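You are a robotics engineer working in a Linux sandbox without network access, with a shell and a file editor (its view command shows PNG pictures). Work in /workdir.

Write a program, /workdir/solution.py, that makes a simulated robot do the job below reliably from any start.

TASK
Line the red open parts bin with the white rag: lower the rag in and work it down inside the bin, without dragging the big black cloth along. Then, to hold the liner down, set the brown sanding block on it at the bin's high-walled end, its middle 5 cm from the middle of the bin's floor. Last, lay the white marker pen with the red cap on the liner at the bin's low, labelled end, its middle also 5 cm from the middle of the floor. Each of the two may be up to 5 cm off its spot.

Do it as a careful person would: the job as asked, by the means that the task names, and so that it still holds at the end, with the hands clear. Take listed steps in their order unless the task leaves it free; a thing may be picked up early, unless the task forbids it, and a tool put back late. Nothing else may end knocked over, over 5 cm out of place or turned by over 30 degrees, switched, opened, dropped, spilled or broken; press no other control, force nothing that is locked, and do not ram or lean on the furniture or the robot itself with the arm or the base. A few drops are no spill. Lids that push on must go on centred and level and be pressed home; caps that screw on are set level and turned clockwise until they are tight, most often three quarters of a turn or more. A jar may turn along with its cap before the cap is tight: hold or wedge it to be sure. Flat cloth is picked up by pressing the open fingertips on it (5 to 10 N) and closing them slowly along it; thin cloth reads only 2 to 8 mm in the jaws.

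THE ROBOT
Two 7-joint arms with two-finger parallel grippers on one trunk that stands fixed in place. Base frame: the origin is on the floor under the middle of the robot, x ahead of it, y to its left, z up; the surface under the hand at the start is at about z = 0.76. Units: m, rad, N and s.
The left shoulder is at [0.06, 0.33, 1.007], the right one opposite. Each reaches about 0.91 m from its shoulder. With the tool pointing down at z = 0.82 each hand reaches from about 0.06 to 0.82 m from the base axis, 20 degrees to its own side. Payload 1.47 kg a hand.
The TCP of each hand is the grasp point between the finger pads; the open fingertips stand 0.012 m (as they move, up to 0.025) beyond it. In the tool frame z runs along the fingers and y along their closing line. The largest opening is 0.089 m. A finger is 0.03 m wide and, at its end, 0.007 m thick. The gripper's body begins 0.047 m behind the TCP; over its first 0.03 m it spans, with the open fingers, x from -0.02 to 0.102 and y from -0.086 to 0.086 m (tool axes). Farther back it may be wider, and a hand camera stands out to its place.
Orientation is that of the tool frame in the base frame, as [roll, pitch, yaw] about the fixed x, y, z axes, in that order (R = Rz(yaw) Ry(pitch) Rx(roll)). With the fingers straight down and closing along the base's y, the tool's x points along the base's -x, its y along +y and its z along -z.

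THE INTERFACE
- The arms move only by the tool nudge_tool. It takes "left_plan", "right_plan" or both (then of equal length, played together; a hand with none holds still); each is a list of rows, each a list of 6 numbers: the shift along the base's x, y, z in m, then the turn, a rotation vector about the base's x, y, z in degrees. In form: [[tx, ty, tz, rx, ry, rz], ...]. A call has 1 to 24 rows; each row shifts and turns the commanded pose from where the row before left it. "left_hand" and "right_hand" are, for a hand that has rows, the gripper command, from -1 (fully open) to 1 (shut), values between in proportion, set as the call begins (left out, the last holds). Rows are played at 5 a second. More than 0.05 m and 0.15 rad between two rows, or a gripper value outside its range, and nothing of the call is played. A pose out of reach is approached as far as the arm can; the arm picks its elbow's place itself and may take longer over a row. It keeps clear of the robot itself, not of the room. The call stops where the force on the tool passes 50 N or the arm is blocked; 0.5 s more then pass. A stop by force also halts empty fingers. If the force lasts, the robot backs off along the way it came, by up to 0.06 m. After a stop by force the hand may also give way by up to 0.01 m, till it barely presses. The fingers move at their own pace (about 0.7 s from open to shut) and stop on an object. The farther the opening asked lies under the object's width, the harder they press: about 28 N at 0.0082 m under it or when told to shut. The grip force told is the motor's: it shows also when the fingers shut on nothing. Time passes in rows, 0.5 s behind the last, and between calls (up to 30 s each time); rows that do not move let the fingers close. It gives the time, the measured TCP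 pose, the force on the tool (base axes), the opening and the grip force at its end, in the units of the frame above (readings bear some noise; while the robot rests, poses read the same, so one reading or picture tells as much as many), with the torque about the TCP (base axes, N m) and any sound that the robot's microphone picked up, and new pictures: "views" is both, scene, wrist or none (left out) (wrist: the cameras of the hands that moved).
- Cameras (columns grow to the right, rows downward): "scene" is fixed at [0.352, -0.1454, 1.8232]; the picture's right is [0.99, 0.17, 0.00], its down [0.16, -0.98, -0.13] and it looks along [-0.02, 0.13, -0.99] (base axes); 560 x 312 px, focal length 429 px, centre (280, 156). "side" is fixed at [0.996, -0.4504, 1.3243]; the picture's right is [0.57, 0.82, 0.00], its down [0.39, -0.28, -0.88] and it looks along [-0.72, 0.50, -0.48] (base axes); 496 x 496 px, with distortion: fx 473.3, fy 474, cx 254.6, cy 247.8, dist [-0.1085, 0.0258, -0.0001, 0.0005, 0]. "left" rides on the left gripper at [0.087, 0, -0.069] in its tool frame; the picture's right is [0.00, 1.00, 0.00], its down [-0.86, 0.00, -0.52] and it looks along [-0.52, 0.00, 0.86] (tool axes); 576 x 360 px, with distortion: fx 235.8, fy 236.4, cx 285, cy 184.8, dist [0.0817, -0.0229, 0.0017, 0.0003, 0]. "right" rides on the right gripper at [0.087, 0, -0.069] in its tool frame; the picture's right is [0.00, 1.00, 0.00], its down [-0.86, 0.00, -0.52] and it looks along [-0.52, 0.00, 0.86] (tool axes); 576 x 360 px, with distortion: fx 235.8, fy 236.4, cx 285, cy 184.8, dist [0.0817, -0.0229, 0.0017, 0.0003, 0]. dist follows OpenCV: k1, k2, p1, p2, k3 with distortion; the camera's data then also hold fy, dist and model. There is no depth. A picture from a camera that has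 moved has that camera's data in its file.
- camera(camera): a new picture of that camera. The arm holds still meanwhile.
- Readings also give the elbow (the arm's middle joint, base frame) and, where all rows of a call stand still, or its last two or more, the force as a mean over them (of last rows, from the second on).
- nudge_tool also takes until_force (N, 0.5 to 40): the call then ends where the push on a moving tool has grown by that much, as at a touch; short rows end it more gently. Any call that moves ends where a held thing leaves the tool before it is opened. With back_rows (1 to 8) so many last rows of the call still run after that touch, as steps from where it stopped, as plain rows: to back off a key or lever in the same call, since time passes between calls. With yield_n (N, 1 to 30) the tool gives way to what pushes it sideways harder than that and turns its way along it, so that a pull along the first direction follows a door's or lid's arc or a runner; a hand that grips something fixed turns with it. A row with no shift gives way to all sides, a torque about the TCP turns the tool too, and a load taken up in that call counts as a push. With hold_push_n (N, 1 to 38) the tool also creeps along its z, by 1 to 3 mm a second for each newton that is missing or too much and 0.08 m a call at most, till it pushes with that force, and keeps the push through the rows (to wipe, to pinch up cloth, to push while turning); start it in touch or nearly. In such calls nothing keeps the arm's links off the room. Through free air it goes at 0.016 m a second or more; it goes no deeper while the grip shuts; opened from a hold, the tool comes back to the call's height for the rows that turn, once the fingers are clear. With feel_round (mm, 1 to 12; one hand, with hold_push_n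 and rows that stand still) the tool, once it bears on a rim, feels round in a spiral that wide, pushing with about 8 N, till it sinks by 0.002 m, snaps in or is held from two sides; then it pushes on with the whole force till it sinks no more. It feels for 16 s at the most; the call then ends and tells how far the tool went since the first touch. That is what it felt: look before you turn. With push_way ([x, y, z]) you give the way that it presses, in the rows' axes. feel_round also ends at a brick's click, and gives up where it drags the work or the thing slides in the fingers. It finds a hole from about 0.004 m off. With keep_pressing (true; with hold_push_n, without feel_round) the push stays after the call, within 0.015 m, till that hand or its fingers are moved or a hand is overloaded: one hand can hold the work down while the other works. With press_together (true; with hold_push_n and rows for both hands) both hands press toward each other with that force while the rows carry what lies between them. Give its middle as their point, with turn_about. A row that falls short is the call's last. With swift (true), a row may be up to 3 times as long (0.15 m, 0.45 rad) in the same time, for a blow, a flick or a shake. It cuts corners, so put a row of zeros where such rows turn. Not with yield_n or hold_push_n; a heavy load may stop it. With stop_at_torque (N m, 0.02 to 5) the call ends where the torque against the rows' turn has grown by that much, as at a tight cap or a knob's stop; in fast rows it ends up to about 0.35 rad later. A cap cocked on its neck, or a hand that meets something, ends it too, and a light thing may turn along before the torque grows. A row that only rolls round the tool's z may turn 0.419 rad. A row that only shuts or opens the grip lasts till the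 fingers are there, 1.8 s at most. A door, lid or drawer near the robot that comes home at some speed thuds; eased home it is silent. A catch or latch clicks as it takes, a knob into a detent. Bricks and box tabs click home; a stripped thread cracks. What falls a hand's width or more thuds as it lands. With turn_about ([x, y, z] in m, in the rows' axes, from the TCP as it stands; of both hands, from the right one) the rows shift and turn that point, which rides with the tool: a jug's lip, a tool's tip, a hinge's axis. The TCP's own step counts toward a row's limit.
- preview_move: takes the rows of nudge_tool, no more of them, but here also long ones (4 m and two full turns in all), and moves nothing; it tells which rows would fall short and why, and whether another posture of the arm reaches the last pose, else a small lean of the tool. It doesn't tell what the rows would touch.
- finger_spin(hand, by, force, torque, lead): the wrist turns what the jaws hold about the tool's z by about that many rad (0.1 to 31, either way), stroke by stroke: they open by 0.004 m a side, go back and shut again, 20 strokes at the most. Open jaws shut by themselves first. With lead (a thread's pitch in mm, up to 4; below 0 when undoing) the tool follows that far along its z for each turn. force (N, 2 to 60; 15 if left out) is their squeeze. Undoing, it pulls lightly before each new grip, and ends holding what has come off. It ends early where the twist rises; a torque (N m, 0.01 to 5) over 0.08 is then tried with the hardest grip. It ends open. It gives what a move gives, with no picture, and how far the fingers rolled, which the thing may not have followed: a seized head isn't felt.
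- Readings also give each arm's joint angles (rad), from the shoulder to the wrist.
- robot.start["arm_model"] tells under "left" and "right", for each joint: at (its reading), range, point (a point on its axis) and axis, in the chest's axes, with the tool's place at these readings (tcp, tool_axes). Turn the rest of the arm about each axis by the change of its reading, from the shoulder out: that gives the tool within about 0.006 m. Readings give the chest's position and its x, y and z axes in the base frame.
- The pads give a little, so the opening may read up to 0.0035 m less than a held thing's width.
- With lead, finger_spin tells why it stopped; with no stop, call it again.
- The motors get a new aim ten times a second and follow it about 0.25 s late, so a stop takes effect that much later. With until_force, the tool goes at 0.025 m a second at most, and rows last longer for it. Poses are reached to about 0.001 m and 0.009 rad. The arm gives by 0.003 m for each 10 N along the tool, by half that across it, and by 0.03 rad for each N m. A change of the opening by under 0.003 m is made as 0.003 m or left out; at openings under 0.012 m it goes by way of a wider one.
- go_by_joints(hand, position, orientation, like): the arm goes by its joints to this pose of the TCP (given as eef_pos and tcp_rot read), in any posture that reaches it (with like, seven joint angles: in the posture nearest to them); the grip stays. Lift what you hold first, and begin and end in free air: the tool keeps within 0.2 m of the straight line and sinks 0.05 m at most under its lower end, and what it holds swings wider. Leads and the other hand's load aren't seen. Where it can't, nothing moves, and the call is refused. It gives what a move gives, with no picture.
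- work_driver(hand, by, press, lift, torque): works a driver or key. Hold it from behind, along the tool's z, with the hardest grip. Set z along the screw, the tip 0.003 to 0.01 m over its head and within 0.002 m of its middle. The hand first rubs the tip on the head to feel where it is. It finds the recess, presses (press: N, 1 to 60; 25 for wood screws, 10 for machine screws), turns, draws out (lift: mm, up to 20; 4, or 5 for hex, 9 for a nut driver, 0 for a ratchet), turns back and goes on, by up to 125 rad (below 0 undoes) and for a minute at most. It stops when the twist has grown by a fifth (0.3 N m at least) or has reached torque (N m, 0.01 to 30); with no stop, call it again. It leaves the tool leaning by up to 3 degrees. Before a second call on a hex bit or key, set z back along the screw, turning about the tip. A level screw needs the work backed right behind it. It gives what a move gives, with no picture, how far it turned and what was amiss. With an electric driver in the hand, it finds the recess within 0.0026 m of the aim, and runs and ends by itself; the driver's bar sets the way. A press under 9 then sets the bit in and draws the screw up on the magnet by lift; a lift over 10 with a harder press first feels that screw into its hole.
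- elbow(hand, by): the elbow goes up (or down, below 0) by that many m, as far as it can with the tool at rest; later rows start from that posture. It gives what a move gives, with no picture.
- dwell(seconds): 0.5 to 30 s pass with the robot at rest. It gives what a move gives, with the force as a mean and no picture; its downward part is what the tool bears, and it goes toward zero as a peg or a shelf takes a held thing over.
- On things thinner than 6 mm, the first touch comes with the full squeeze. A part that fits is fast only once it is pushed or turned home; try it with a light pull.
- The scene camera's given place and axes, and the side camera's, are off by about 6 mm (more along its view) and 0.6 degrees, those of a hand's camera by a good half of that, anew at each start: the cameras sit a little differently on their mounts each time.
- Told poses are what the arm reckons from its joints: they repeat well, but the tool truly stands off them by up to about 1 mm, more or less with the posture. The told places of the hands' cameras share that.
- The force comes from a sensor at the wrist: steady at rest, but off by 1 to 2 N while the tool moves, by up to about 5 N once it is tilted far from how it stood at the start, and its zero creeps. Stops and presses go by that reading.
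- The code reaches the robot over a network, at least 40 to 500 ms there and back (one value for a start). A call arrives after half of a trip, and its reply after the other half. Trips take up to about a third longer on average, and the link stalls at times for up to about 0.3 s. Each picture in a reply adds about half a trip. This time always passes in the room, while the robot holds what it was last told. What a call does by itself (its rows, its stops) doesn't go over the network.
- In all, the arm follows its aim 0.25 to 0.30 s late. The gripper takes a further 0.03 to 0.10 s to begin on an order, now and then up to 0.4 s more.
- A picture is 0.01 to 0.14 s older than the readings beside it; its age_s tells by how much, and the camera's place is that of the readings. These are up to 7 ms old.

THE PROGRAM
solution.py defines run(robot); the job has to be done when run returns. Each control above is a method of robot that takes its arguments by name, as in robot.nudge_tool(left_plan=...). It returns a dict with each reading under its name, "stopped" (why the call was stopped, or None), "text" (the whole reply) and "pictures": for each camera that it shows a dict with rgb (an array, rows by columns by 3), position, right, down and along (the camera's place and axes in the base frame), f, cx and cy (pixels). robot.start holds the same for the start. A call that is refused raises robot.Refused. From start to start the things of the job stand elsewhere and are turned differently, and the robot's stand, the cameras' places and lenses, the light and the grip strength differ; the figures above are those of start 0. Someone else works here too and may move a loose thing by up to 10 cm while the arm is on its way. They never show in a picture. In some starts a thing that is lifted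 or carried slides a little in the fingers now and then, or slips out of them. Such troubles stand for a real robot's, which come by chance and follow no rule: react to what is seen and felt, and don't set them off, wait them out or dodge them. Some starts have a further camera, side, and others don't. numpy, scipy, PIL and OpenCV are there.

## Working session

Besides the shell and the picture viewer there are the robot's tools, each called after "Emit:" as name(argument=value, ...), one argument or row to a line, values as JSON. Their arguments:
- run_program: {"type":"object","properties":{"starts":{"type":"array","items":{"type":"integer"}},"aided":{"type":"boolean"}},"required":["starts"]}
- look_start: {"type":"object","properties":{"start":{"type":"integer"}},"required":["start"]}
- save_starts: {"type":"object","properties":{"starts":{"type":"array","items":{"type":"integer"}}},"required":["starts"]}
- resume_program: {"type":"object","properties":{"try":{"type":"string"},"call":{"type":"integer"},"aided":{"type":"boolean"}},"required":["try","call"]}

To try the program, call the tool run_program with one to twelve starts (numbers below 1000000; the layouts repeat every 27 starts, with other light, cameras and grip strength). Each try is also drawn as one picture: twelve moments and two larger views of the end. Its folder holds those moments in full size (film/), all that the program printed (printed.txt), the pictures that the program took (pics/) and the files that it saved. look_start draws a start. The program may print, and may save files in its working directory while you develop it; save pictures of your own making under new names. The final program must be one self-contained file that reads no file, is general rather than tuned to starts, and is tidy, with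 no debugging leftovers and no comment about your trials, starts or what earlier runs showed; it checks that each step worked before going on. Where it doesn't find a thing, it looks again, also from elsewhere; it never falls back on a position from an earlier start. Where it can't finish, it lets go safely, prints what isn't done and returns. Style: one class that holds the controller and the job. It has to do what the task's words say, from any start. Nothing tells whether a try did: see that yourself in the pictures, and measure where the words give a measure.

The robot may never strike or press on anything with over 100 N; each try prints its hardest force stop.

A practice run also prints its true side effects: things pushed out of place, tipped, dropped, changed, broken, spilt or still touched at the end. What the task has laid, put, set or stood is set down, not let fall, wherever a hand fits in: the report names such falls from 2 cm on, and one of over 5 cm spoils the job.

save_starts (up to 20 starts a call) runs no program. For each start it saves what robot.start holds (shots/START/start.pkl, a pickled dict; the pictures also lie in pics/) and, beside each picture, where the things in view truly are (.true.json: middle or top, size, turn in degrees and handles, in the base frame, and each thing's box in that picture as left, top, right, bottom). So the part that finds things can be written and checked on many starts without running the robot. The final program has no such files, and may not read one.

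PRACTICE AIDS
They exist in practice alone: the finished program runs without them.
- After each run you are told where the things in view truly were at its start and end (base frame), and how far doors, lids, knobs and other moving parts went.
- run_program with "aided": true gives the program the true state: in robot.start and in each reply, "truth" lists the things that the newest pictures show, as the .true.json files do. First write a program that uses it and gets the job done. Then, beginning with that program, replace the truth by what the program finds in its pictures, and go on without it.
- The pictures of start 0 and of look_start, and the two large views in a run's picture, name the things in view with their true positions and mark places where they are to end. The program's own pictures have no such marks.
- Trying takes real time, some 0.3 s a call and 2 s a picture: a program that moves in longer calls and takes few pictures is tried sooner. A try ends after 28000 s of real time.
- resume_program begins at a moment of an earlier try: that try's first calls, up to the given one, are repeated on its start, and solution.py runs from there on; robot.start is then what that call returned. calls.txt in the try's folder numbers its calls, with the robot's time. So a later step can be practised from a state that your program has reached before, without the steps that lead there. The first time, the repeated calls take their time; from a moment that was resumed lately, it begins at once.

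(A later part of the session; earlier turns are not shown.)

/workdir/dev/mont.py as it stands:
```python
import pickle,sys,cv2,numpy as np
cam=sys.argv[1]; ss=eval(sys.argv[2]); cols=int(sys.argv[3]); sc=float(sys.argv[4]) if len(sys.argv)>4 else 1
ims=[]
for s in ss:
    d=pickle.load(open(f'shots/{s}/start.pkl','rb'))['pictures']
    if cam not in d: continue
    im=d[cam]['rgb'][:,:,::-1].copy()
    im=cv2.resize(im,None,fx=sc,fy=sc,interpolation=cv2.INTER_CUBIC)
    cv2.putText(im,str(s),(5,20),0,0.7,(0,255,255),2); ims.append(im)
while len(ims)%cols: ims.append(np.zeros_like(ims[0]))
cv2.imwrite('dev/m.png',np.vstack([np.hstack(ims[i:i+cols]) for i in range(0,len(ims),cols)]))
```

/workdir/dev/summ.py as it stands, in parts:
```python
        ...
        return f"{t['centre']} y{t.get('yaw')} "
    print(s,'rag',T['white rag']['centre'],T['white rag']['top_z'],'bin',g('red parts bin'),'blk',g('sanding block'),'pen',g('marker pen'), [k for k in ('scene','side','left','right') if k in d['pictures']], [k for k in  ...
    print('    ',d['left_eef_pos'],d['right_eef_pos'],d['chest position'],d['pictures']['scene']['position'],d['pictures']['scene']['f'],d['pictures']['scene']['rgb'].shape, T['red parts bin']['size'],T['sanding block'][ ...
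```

View /workdir/dev/m1.png

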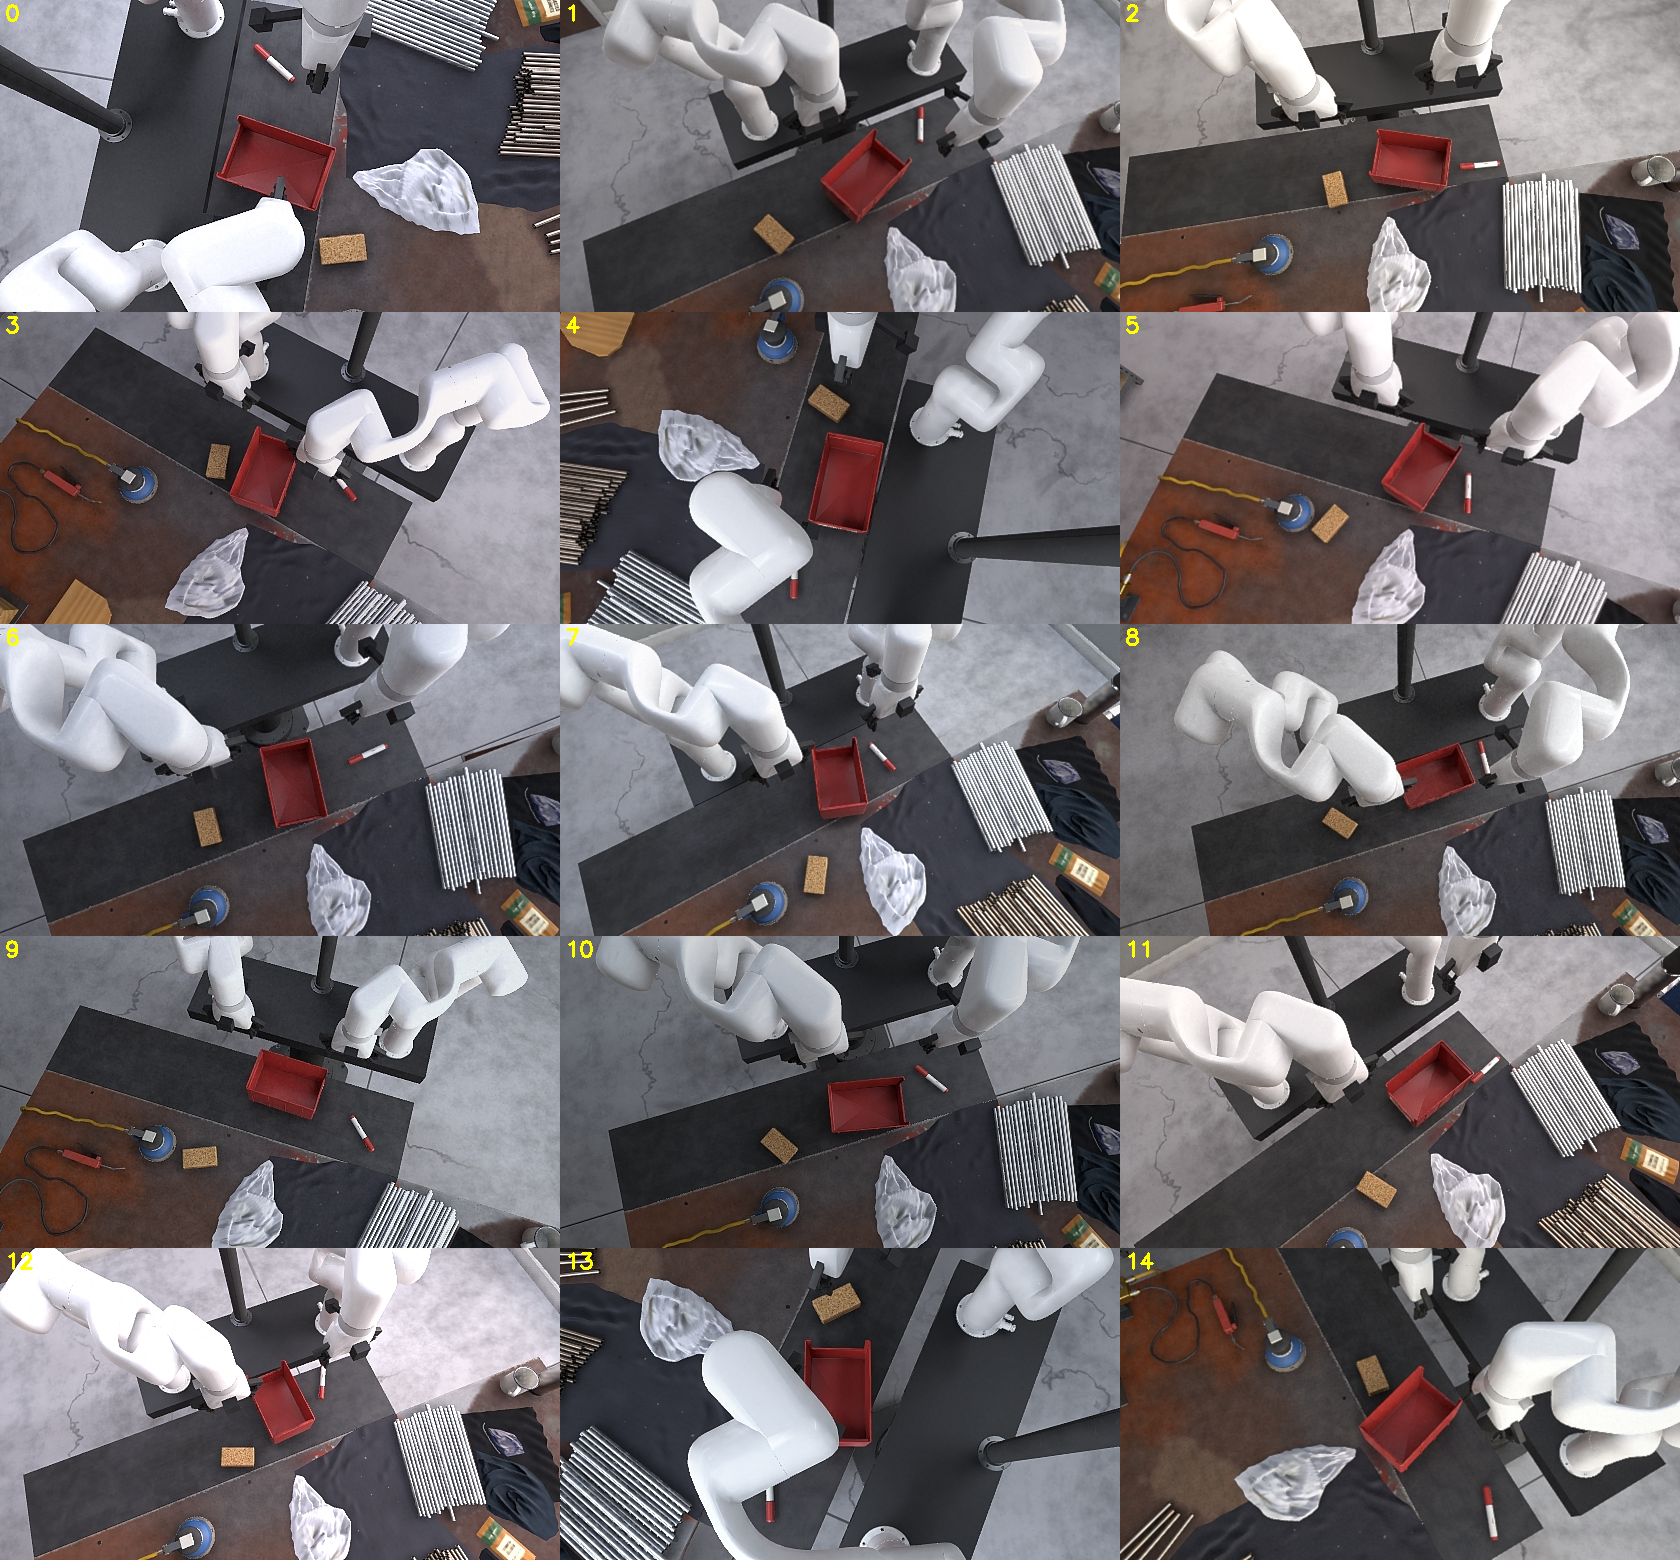

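View /workdir/dev/m2.png

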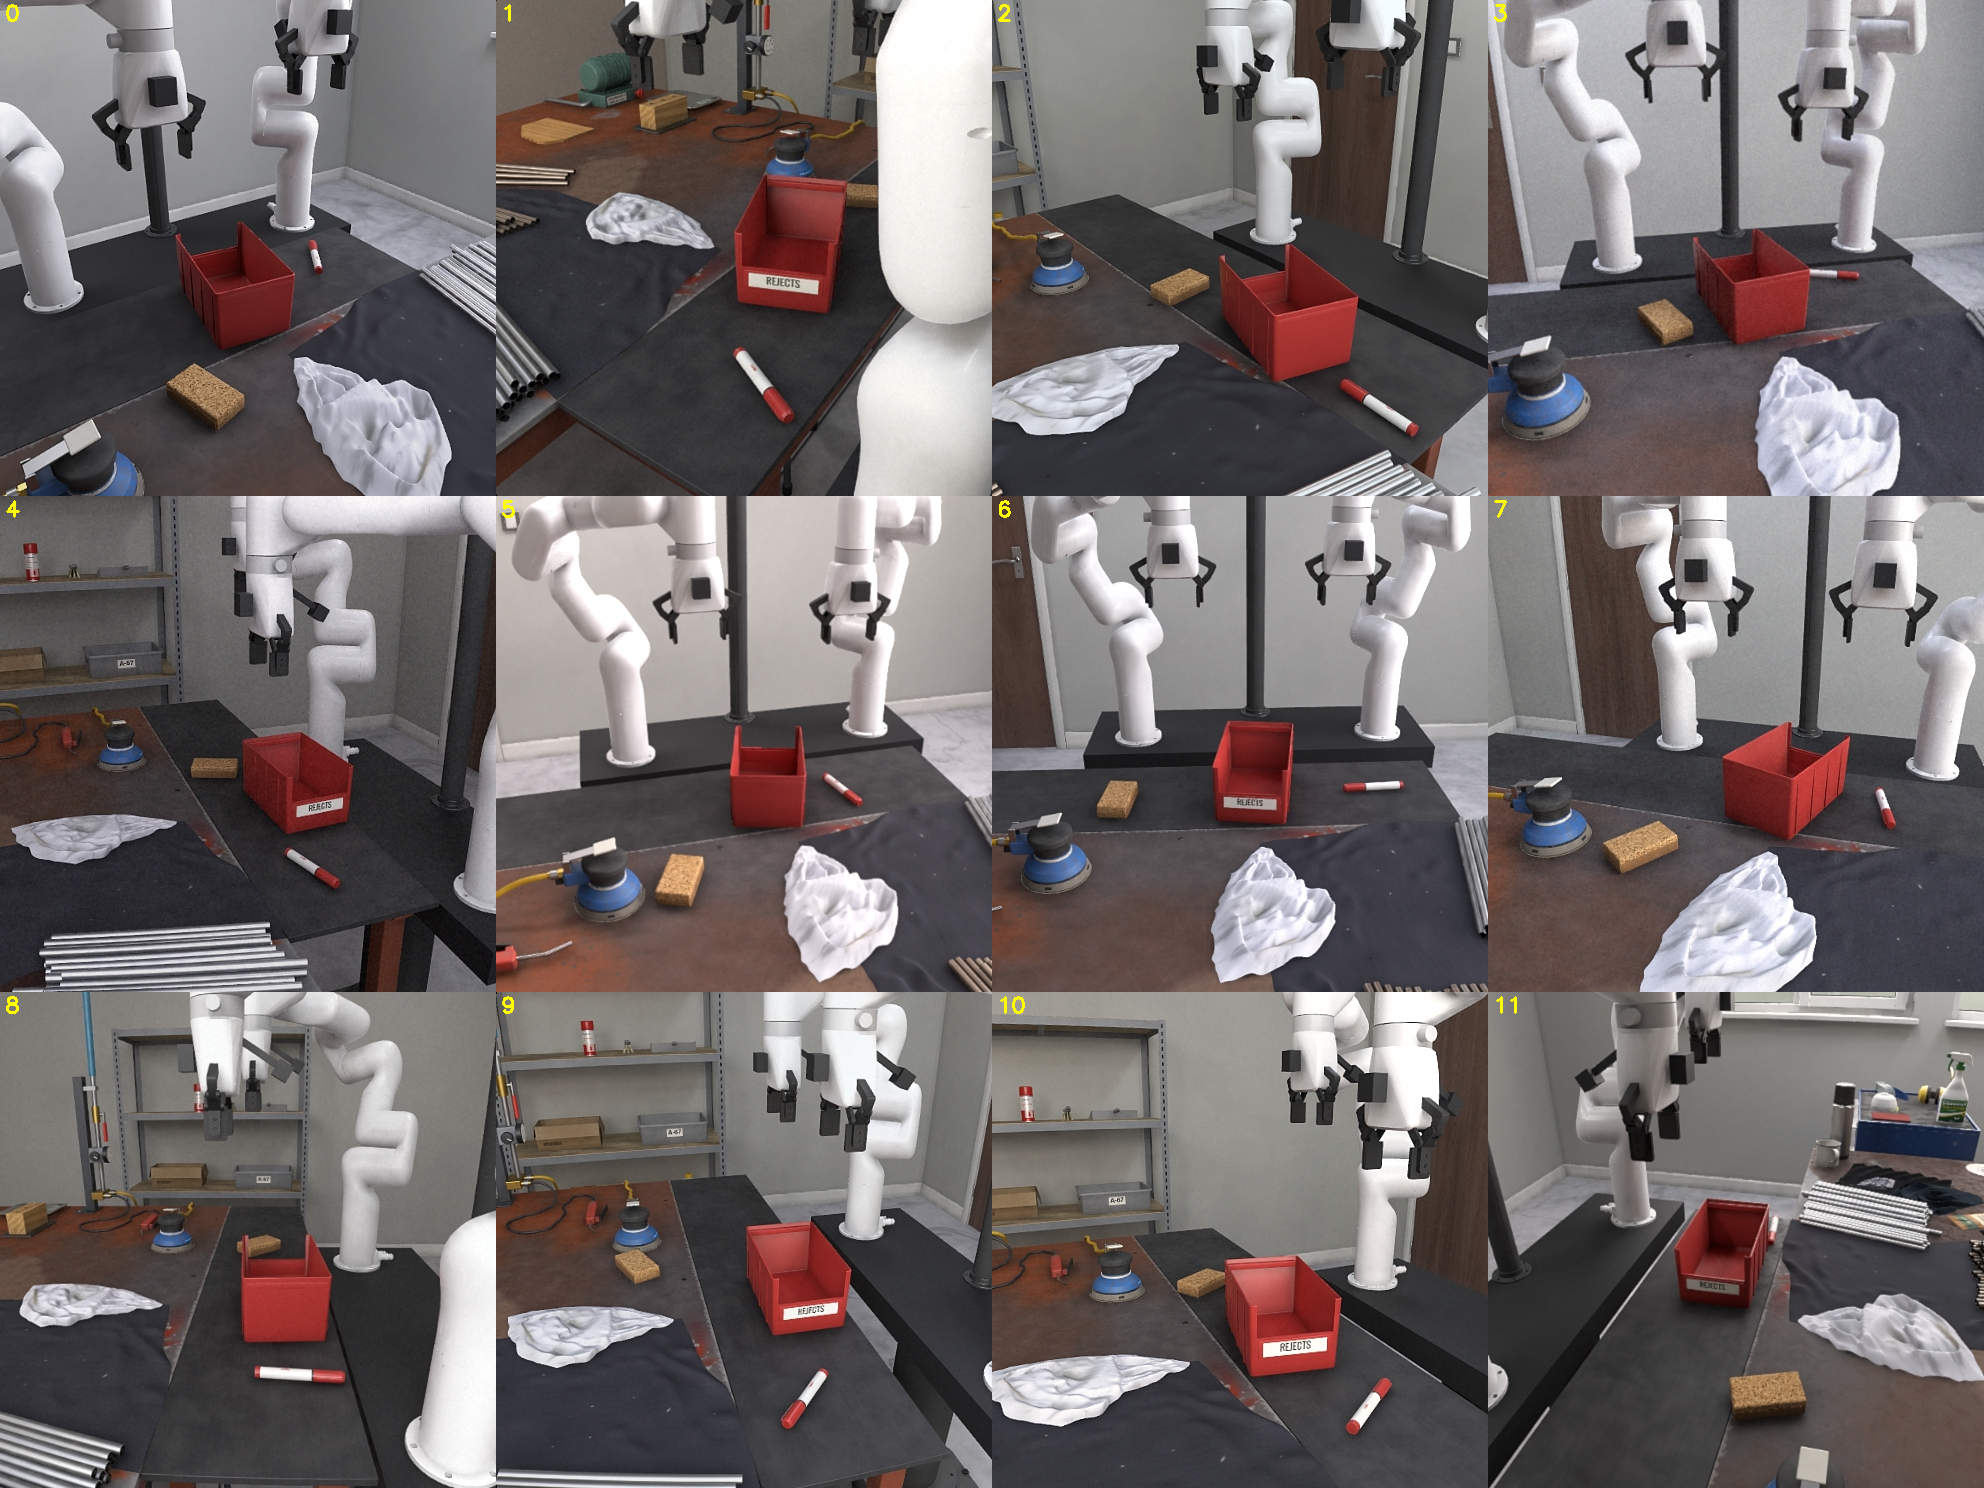

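```bash
cd /workdir && python3 dev/mont.py right "range(9)" 3 && cp dev/m.png dev/m1.png; python3 - <<'E'
import pickle,cv2,numpy as np
def g(s,c): return pickle.load(open(f'shots/{s}/start.pkl','rb'))['pictures'][c]['rgb'][:,:,::-1]
def z(im,x,y,w,h,k): return cv2.resize(im[y:y+h,x:x+w],None,fx=k,fy=k,interpolation=cv2.INTER_CUBIC)
a=z(g(7,'side'),320,0,160,160,4);b=z(g(11,'side'),60,0,160,200,3.2);c=z(g(1,'side'),210,160,160,160,4);d=z(g(10,'side'),210,240,160,160,4)
b=cv2.copyMakeBorder(b,0,0,0,640-b.shape[1],0)
e=z(g(0,'side'),160,200,160,160,4); f=z(g(8,'side'),170,0,160,160,4)
cv2.imwrite('dev/m2.png',np.vstack([np.hstack([a,b,f]),np.hstack([c,d,e])]))
E
```

```text
(no output)
```

View /workdir/dev/m1.png

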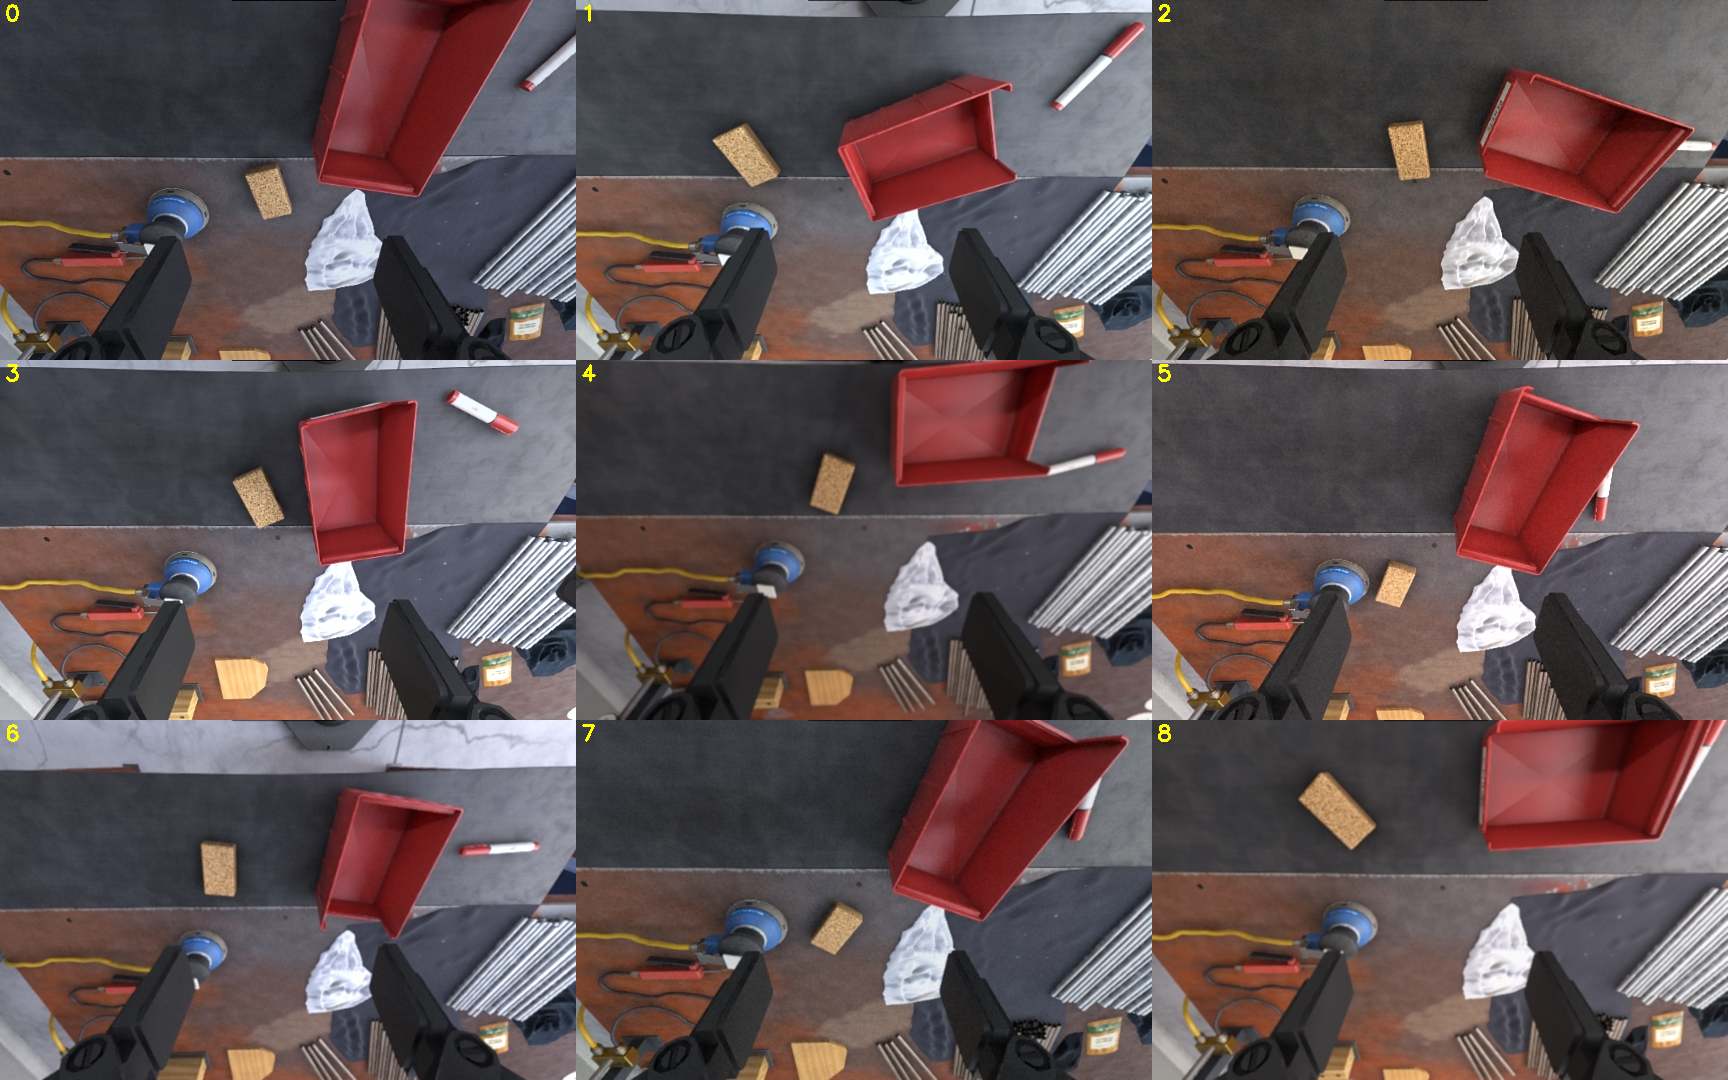

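View /workdir/dev/m2.png

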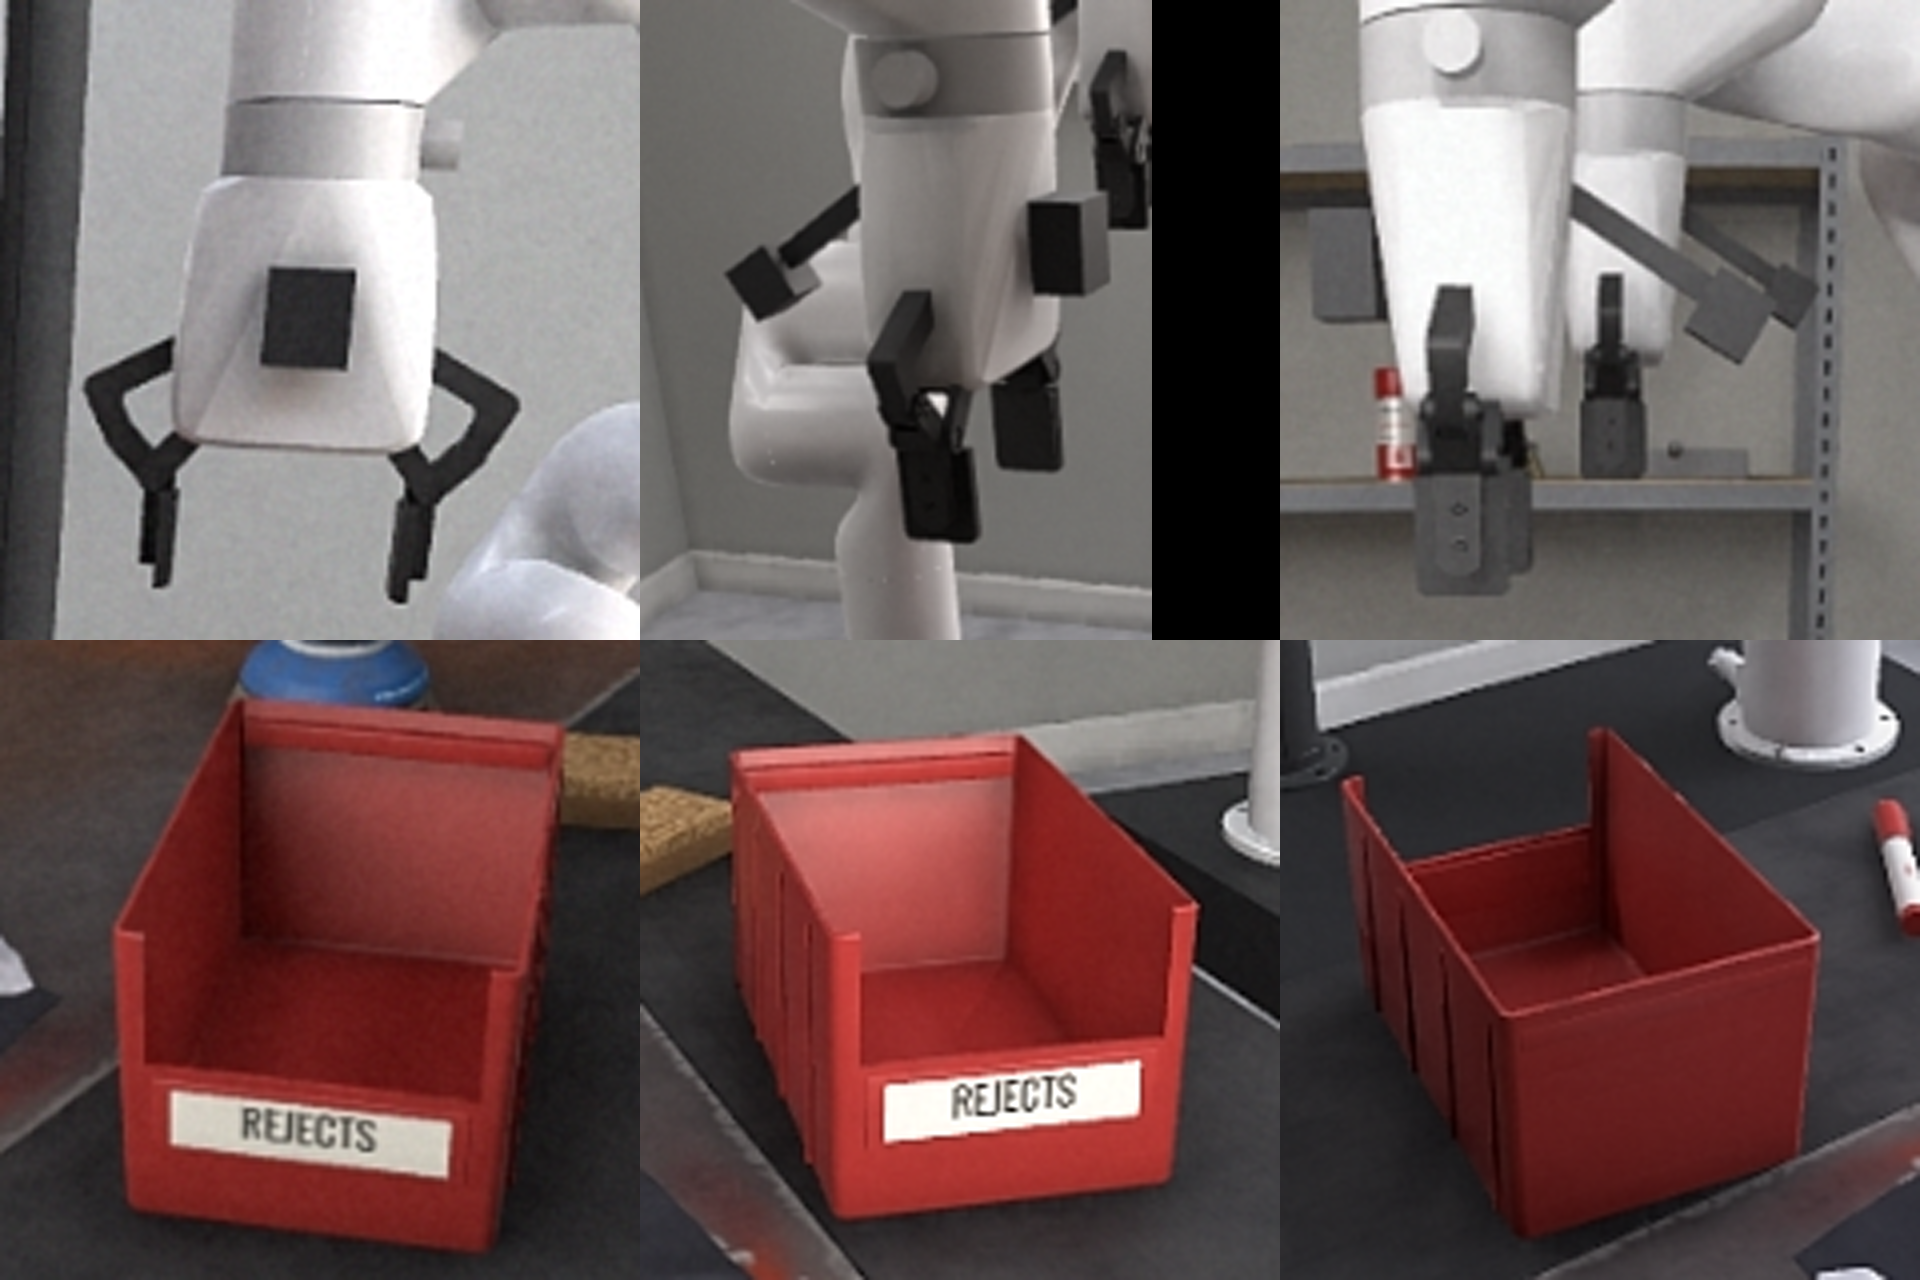

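```bash
cd /workdir && cat > dev/geo.py <<'E'
import pickle,cv2,numpy as np,json,glob
def load(s): return pickle.load(open(f'/workdir/shots/{s}/start.pkl','rb'))
def truth(s):
    T={}
    for f in glob.glob(f'/workdir/shots/{s}/pics/*.true.json'):
        for t in json.load(open(f))['things']: T[t['name']]=t
    return T
def proj(p,P):
    P=np.asarray(P,float)-np.asarray(p['position'])
    z=P@np.asarray(p['along']); z=np.maximum(z,1e-3); x=P@np.asarray(p['right'])/z; y=P@np.asarray(p['down'])/z
    if 'dist' in p:
        k1,k2,p1,p2,k3=p['dist']; r=np.minimum(x*x+y*y,3.0); k=1+r*(k1+r*(k2+r*k3))
        x,y=x*k+2*p1*x*y+p2*(r+2*x*x), y*k+p1*(r+2*y*y)+2*p2*x*y
    return np.stack([p['f']*x+p['cx'],p.get('fy',p['f'])*y+p['cy']],-1)
def ortho(p,x0,x1,y0,y1,z=0.76,res=0.001):
    xs=np.arange(x1,x0,-res); ys=np.arange(y1,y0,-res)
    X,Y=np.meshgrid(xs,ys,indexing='ij')
    uv=proj(p,np.stack([X,Y,np.full_like(X,z)],-1)).astype(np.float32)
    return cv2.remap(p['rgb'],uv[...,0],uv[...,1],cv2.INTER_CUBIC)
def loadpic(path):
    p=json.load(open(path.replace('.png','.json'))); p['rgb']=cv2.imread(path)[:,:,::-1].copy(); return p
E
python3 - <<'E'
import sys; sys.path.insert(0,'dev')
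from geo import *
ims=[]
for s,c in [(0,'scene'),(0,'side'),(6,'side'),(4,'side'),(3,'scene'),(4,'right')]:
    d=load(s); t=truth(s)['white rag']; cx,cy,_=t['centre']
    im=ortho(d['pictures'][c],cx-0.28,cx+0.24,cy-0.25,cy+0.25,0.765,0.0008)[:,:,::-1].copy()
    im=(255*(im/255.)**0.6).astype(np.uint8)
    for k in np.arange(-0.2,0.21,0.05):
        r=int((0.24-k)/0.0008); cv2.line(im,(0,r),(12,r),(0,255,0)); cv2.putText(im,f'{k:.2f}',(12,r+4),0,0.4,(0,255,0))
        r=int((0.25-k)/0.0008); cv2.line(im,(r,0),(r,12),(0,255,0)); cv2.putText(im,f'{k:.2f}',(r-14,24),0,0.4,(0,255,0))
    for q in t['own_corners']+[t['centre']]:
        cv2.circle(im,(int((cy+0.25-q[1])/0.0008),int((cx+0.24-q[0])/0.0008)),3,(0,0,255),-1)
    ims.append(im[:650,:625])
cv2.imwrite('dev/m1.png',np.vstack([np.hstack(ims[:3]),np.hstack(ims[3:])]))
E
```

```text
(no output)
```

View /workdir/dev/m1.png

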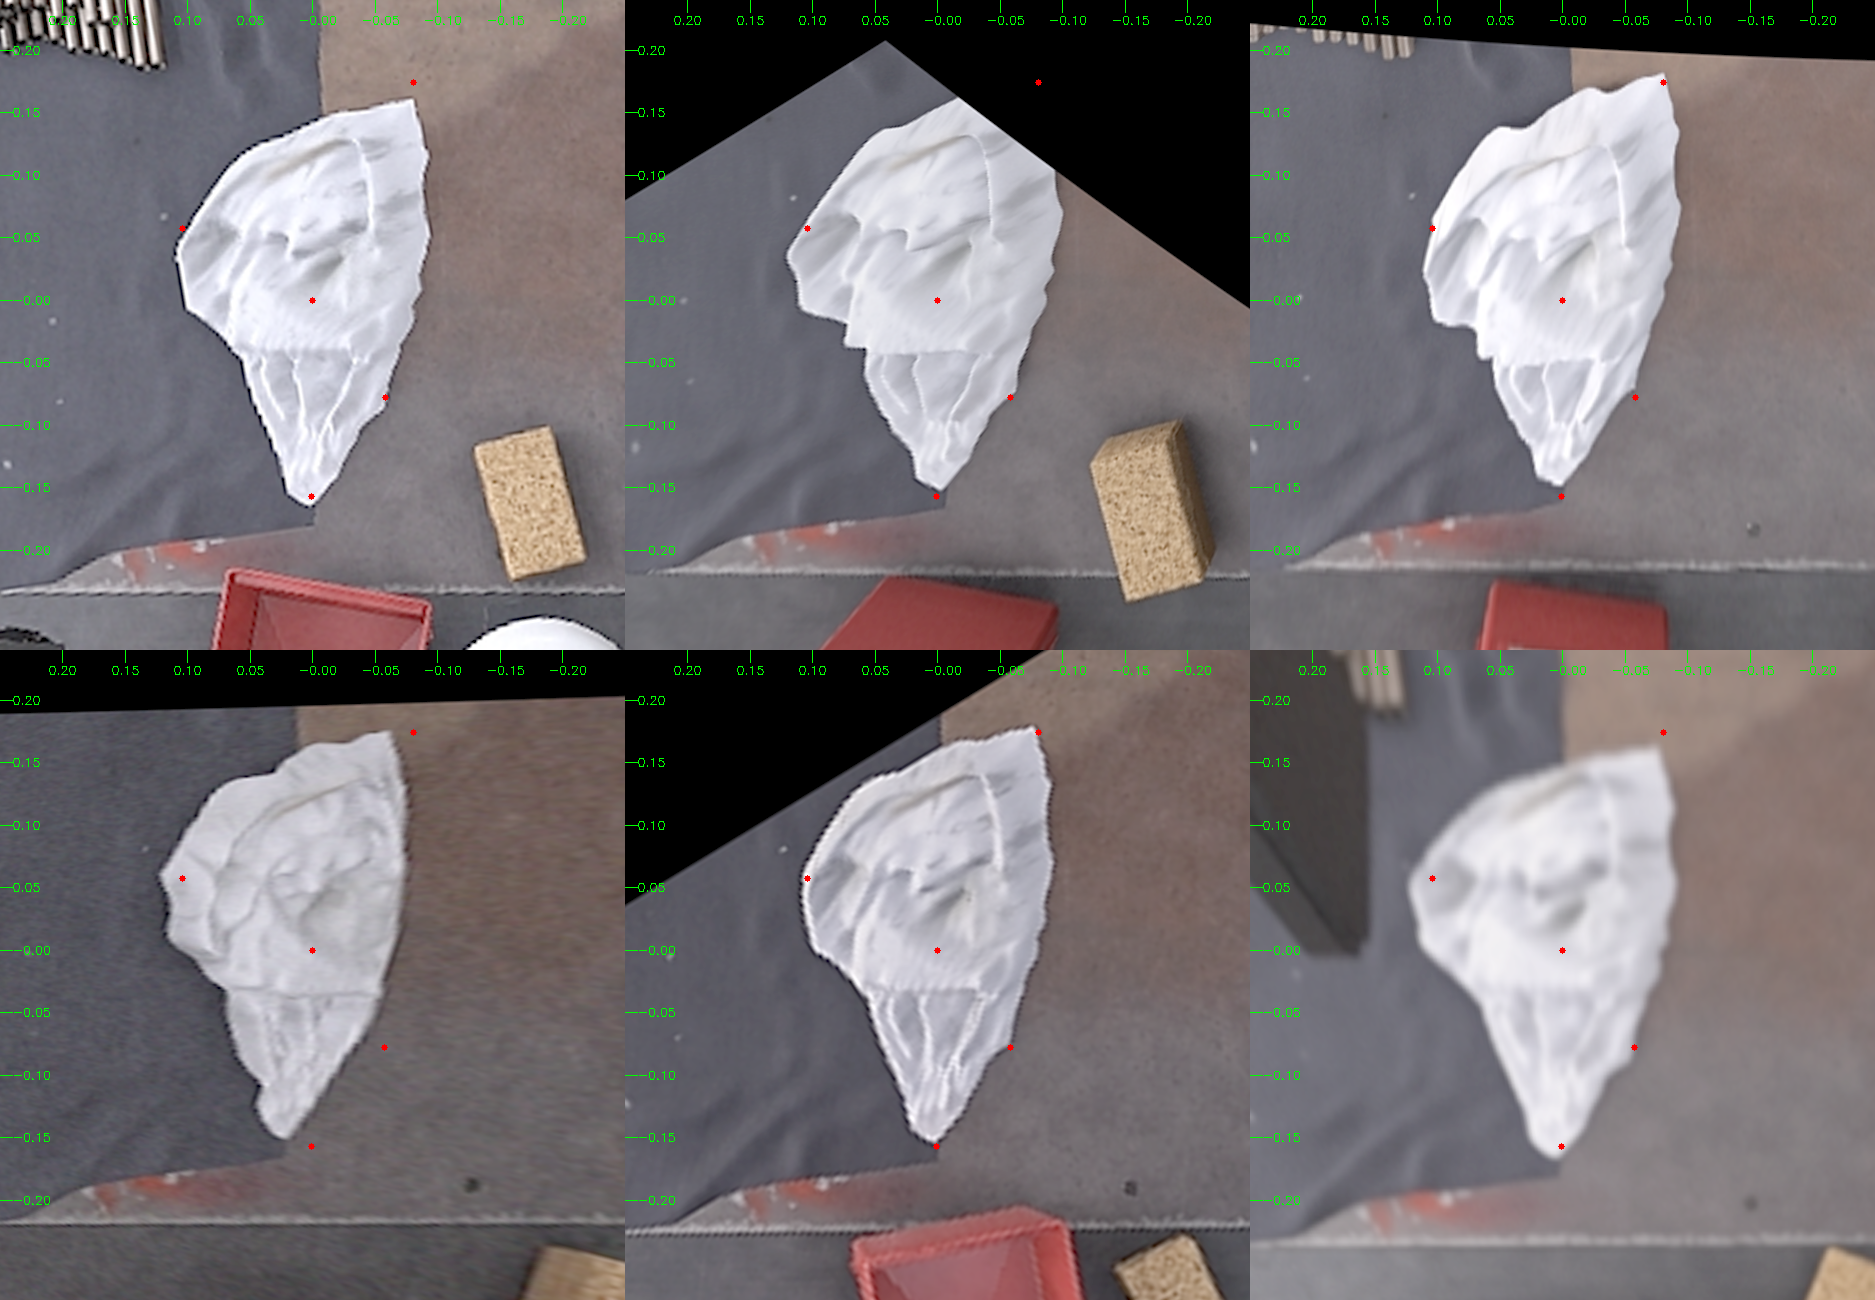

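```bash
cd /workdir && cat > dev/base.py <<'E'
import numpy as np, cv2
from scipy.spatial.transform import Rotation as Rot
def tool(yaw_deg, lean=0.0, roll=0.0):
    """yaw: heading of the tool's +x (camera side). lean>0: fingers point toward -x_tool (top leans to camera side)"""
    a=np.radians(yaw_deg); x=np.array([np.cos(a),np.sin(a),0]); z=np.array([0,0,-1.]); y=np.cross(z,x)
    R=np.stack([x,y,z],1)
    return R@Rot.from_euler('y',-lean,degrees=True).as_matrix()@Rot.from_euler('x',roll,degrees=True).as_matrix()
def grip(gap): return float(np.clip(1-2*gap/0.0889,-1,1))
class B:
    def __init__(s,robot):
        s.r=robot; s.last=robot.start
        s.T={t['name']:t for t in robot.start.get('truth',[])}
    def pos(s,h): return np.array(s.last[h+'_eef_pos'])
    def rot(s,h): return Rot.from_euler('xyz',s.last[h+'_tcp_rot']).as_matrix()
    def log(s,h,tag=''):
        L=s.last
        print(f"{tag} t={L['time_s']:.1f} {h} p={np.round(s.pos(h),4).tolist()} F={L[h+'_contact_force']} gap={L[h+'_finger_gap']} gf={L[h+'_gripper_force']} stop={L['stopped']} q={np.round(L[h+'_joint angles'],2).tolist()}")
    def call(s,h,rows,g=None,**kw):
        if g is not None: kw[h+'_hand']=g
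        s.last=s.r.nudge_tool(**{h+'_plan':[list(map(float,r)) for r in rows]},**kw)
        for t in s.last.get('truth',[]): s.T[t['name']]=t
        return s.last
    def move(s,h,p=None,R=None,g=None,step=0.04,tag='',**kw):
        p0,R0=s.pos(h),s.rot(h)
        d=np.zeros(3) if p is None else np.asarray(p,float)-p0
        w=np.zeros(3) if R is None else Rot.from_matrix(R@R0.T).as_rotvec()
        n=max(1,int(np.ceil(max(np.linalg.norm(d)/step,np.linalg.norm(w)/0.14))))
        row=list(d/n)+list(np.degrees(w)/n)
        while n>0:
            k=min(n,24); n-=k
            kk=dict(kw)
            if n>0: kk.pop('views',None)
            s.call(h,[row]*k,g,**kk)
            if s.last['stopped']: break
        s.log(h,tag)
        return s.last
    def still(s,h,n,g=None,tag='',**kw):
        s.call(h,[[0]*6]*n,g,**kw); s.log(h,tag); return s.last
    def cam(s,c):
        s.last=s.r.camera(camera=c)
        for t in s.last.get('truth',[]): s.T[t['name']]=t
        return s.last['pictures'][c]
E
cat > solution.py <<'E'
import sys; sys.path.insert(0,'/workdir/dev')
from base import *
def run(robot):
    b=B(robot); print(robot.start['truth'][0])
    c=np.array(b.T['white rag']['centre']); h='right'
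    b.move('left',[0.3,0.42,1.15])
    p=c+[-0.02,-0.03,0]
    b.move(h,[p[0],p[1],1.0],tool(180))
    b.move(h,[p[0],p[1],0.83],tool(90),g=grip(0.05),views='both')
    print(b.last['text'])
    b.move(h,[p[0],p[1],0.76],until_force=5,step=0.005,views='both')
    print(b.last['text'])
    for gp in (0.04,0.03,0.02,0.01,0):
        b.still(h,2,g=grip(gp),hold_push_n=5)
    b.still(h,2,views='both')
    print(b.last['text'])
    b.move(h,[p[0],p[1],0.85],step=0.015,views='both'); print(b.T['white rag'])
    b.move(h,[p[0],p[1],0.95],step=0.02,views='both'); print(b.T['white rag'])
    b.move(h,[p[0]-0.05,p[1],1.1],step=0.02,views='both'); print(b.T['white rag'])
    b.move(h,[p[0]-0.15,p[1],1.1],tool(180),step=0.02,views='both'); print(b.T['white rag'])
    print(b.last['text'])
E
```

```text
(no output)
```

Emit:
run_program(
  starts=[0],
  aided=true,
)

```text
start 0: the program ran to its end; ended at 29 s after 14 calls; force stops 0; side effects: work cloth was pushed out of place; work cloth is still touched; white rag is still touched; picture: runs/003_start0/film.png
truly, at the start (base frame, m): white rag middle [0.678, -0.035, 0.771], its own corners [[0.521, -0.034, 0.762], [0.6, -0.093, 0.761], [0.852, -0.116, 0.761], [0.735, 0.069, 0.761]], 90% lying open; red parts bin middle [0.329, -0.041, 0.822], turned -100.0 degrees; sanding block middle [0.519, -0.211, 0.775], turned 15.0 degrees; reject bin top [0.329, -0.041, 0.764], turned -100.0 degrees; marker pen middle [0.278, 0.226, 0.769], turned 146.0 degrees; sander lever middle [0.58, -0.421, 0.867], turned to -11.0 degrees (shut -11.0, open 1.0); air sander middle [0.58, -0.434, 0.818], turned -90.0 degrees
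truly, at the end (base frame, m): white rag middle [0.487, -0.057, 1.041], its own corners [[0.48, -0.148, 0.997], [0.538, -0.086, 1.046], [0.598, 0.018, 0.947], [0.396, -0.043, 1.003]], 46% lying open; red parts bin middle [0.329, -0.041, 0.822], turned -100.0 degrees; sanding block middle [0.519, -0.211, 0.775], turned 15.0 degrees; reject bin top [0.329, -0.041, 0.764], turned -100.0 degrees; marker pen middle [0.278, 0.226, 0.769], turned 146.0 degrees; black work cloth middle [0.666, 0.068, 0.842], its own corners [[0.433, 0.236, 0.76], [0.562, -0.077, 0.951], [0.87, -0.033, 0.763], [0.939, 0.311, 0.761]], 52% lying open; sanded steel tube middle [0.549, 0.183, 0.767], turned -25.0 degrees; sanded steel tube middle [0.557, 0.194, 0.771], turned -27.0 degrees; sander lever middle [0.58, -0.421, 0.867], turned to -11.0 degrees (shut -11.0, open 1.0); sanded steel tube middle [0.572, 0.212, 0.767], turned -32.0 degrees; sanded steel tube middle [0.582, 0.225, 0.767], turned -33.0 degrees
truly, parts that move: sander lever turns from -11 (shut) to 1 (open) degrees: -11 at the start, -11 to -11 on the way, -11 at the end; sander pad turns from 0 (shut) to 360 (open) degrees: -0 at the start, -0 to -0 on the way, -0 at the end
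8.0 stop=None q=[0.9, 0.9, -0.76, 1.29, 0.62, 1.19, -1.47]
{'name': 'white rag', 'centre': [0.676, -0.041, 0.809], 'corners': [[0.807, -0.075, 0.768], [0.681, 0.059, 0.839], [0.56, -0.039, 0.761], [0.806, -0.138, 0.76]], 'top_z': 0.855, 'own_corners': [[0.56, -0.039, 0.761], [0.635, -0.094, 0.793], [0.806, -0.138, 0.76], [0.723, 0.055, 0.803]], 'lies_open': 0.7}
 t=23.2 right p=[0.6578, -0.0642, 0.9485] F=[4.4, 3.6, -4.0] gap=0.0028 gf=28.1 stop=None q=[0.86, 0.82, -0.8, 1.1, 0.56, 1.42, -1.42]
{'name': 'white rag', 'centre': [0.675, -0.04, 0.901], 'corners': [[0.781, -0.021, 0.853], [0.694, 0.06, 0.914], [0.569, -0.034, 0.852], [0.73, -0.138, 0.834]], 'top_z': 0.954, 'own_corners': [[0.569, -0.034, 0.852], [0.636, -0.093, 0.895], [0.764, -0.129, 0.801], [0.72, 0.056, 0.889]], 'lies_open': 0.6}
 t=25.4 right p=[0.6092, -0.0657, 1.0981] F=[4.0, 2.6, -6.5] gap=0.0028 gf=28.4 stop=None q=[0.85, 0.68, -0.84, 0.86, 0.49, 1.76, -1.33]
{'name': 'white rag', 'centre': [0.622, -0.045, 1.044], 'corners': [[0.709, -0.082, 0.953], [0.665, 0.053, 1.041], [0.519, -0.029, 1.007], [0.656, -0.152, 0.977]], 'top_z': 1.096, 'own_corners': [[0.518, -0.035, 1.005], [0.587, -0.094, 1.044], [0.685, -0.151, 0.94], [0.665, 0.047, 1.014]], 'lies_open': 0.53}
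 t=28.5 right p=[0.5086, -0.0653, 1.1007] F=[4.6, 2.3, -5.6] gap=0.0024 gf=28.3 stop=None q=[1.1, 0.2, -0.66, 1.46, 0.12, 1.52, -2.69]
{'name': 'white rag', 'centre': [0.487, -0.058, 1.041], 'corners': [[0.598, -0.011, 0.985], [0.598, 0.019, 0.948], [0.386, -0.052, 1.055], [0.48, -0.149, 0.999]], 'top_z': 1.096, 'own_corners': [[0.48, -0.149, 0.999], [0.539, -0.086, 1.046], [0.598, 0.019, 0.948], [0.398, -0.049, 1.001]], 'lies_open': 0.46}
time_s: 28.5
left_eef_pos: [0.3004, 0.4202, 1.1494]
left_tcp_rot: [-3.141, -0.002, -3.142]
left_contact_force: [-0.1, -0.4, 0.2]
left_moment: [0.06, -0.01, 0.0]
left_finger_gap: 0.0889
left_gripper_force: 0.0
left_joint angles: [0.787, -0.939, -0.531, 2.065, -0.447, 1.909, -2.847]
left_elbow: [-0.0691, 0.497, 1.217]
right_eef_pos: [0.5086, -0.0653, 1.1007]
right_tcp_rot: [-3.138, 0.002, 3.138]
right_contact_force: [4.6, 2.3, -5.6]
right_moment: [0.1, -0.18, -0.04]
right_finger_gap: 0.0024
right_gripper_force: 28.3
right_joint angles: [1.105, 0.197, -0.658, 1.459, 0.117, 1.525, -2.688]
right_elbow: [0.1329, -0.257, 1.286]
right joints allow a turn about the tool's z of: [6.283, -0.349]
chest position: [0.0002, 0.0, 1.0069]
chest axes: [[1.0, 0.0, -0.0002], [0.0, 1.0, 0.0], [0.0002, 0.0, 1.0]]
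```

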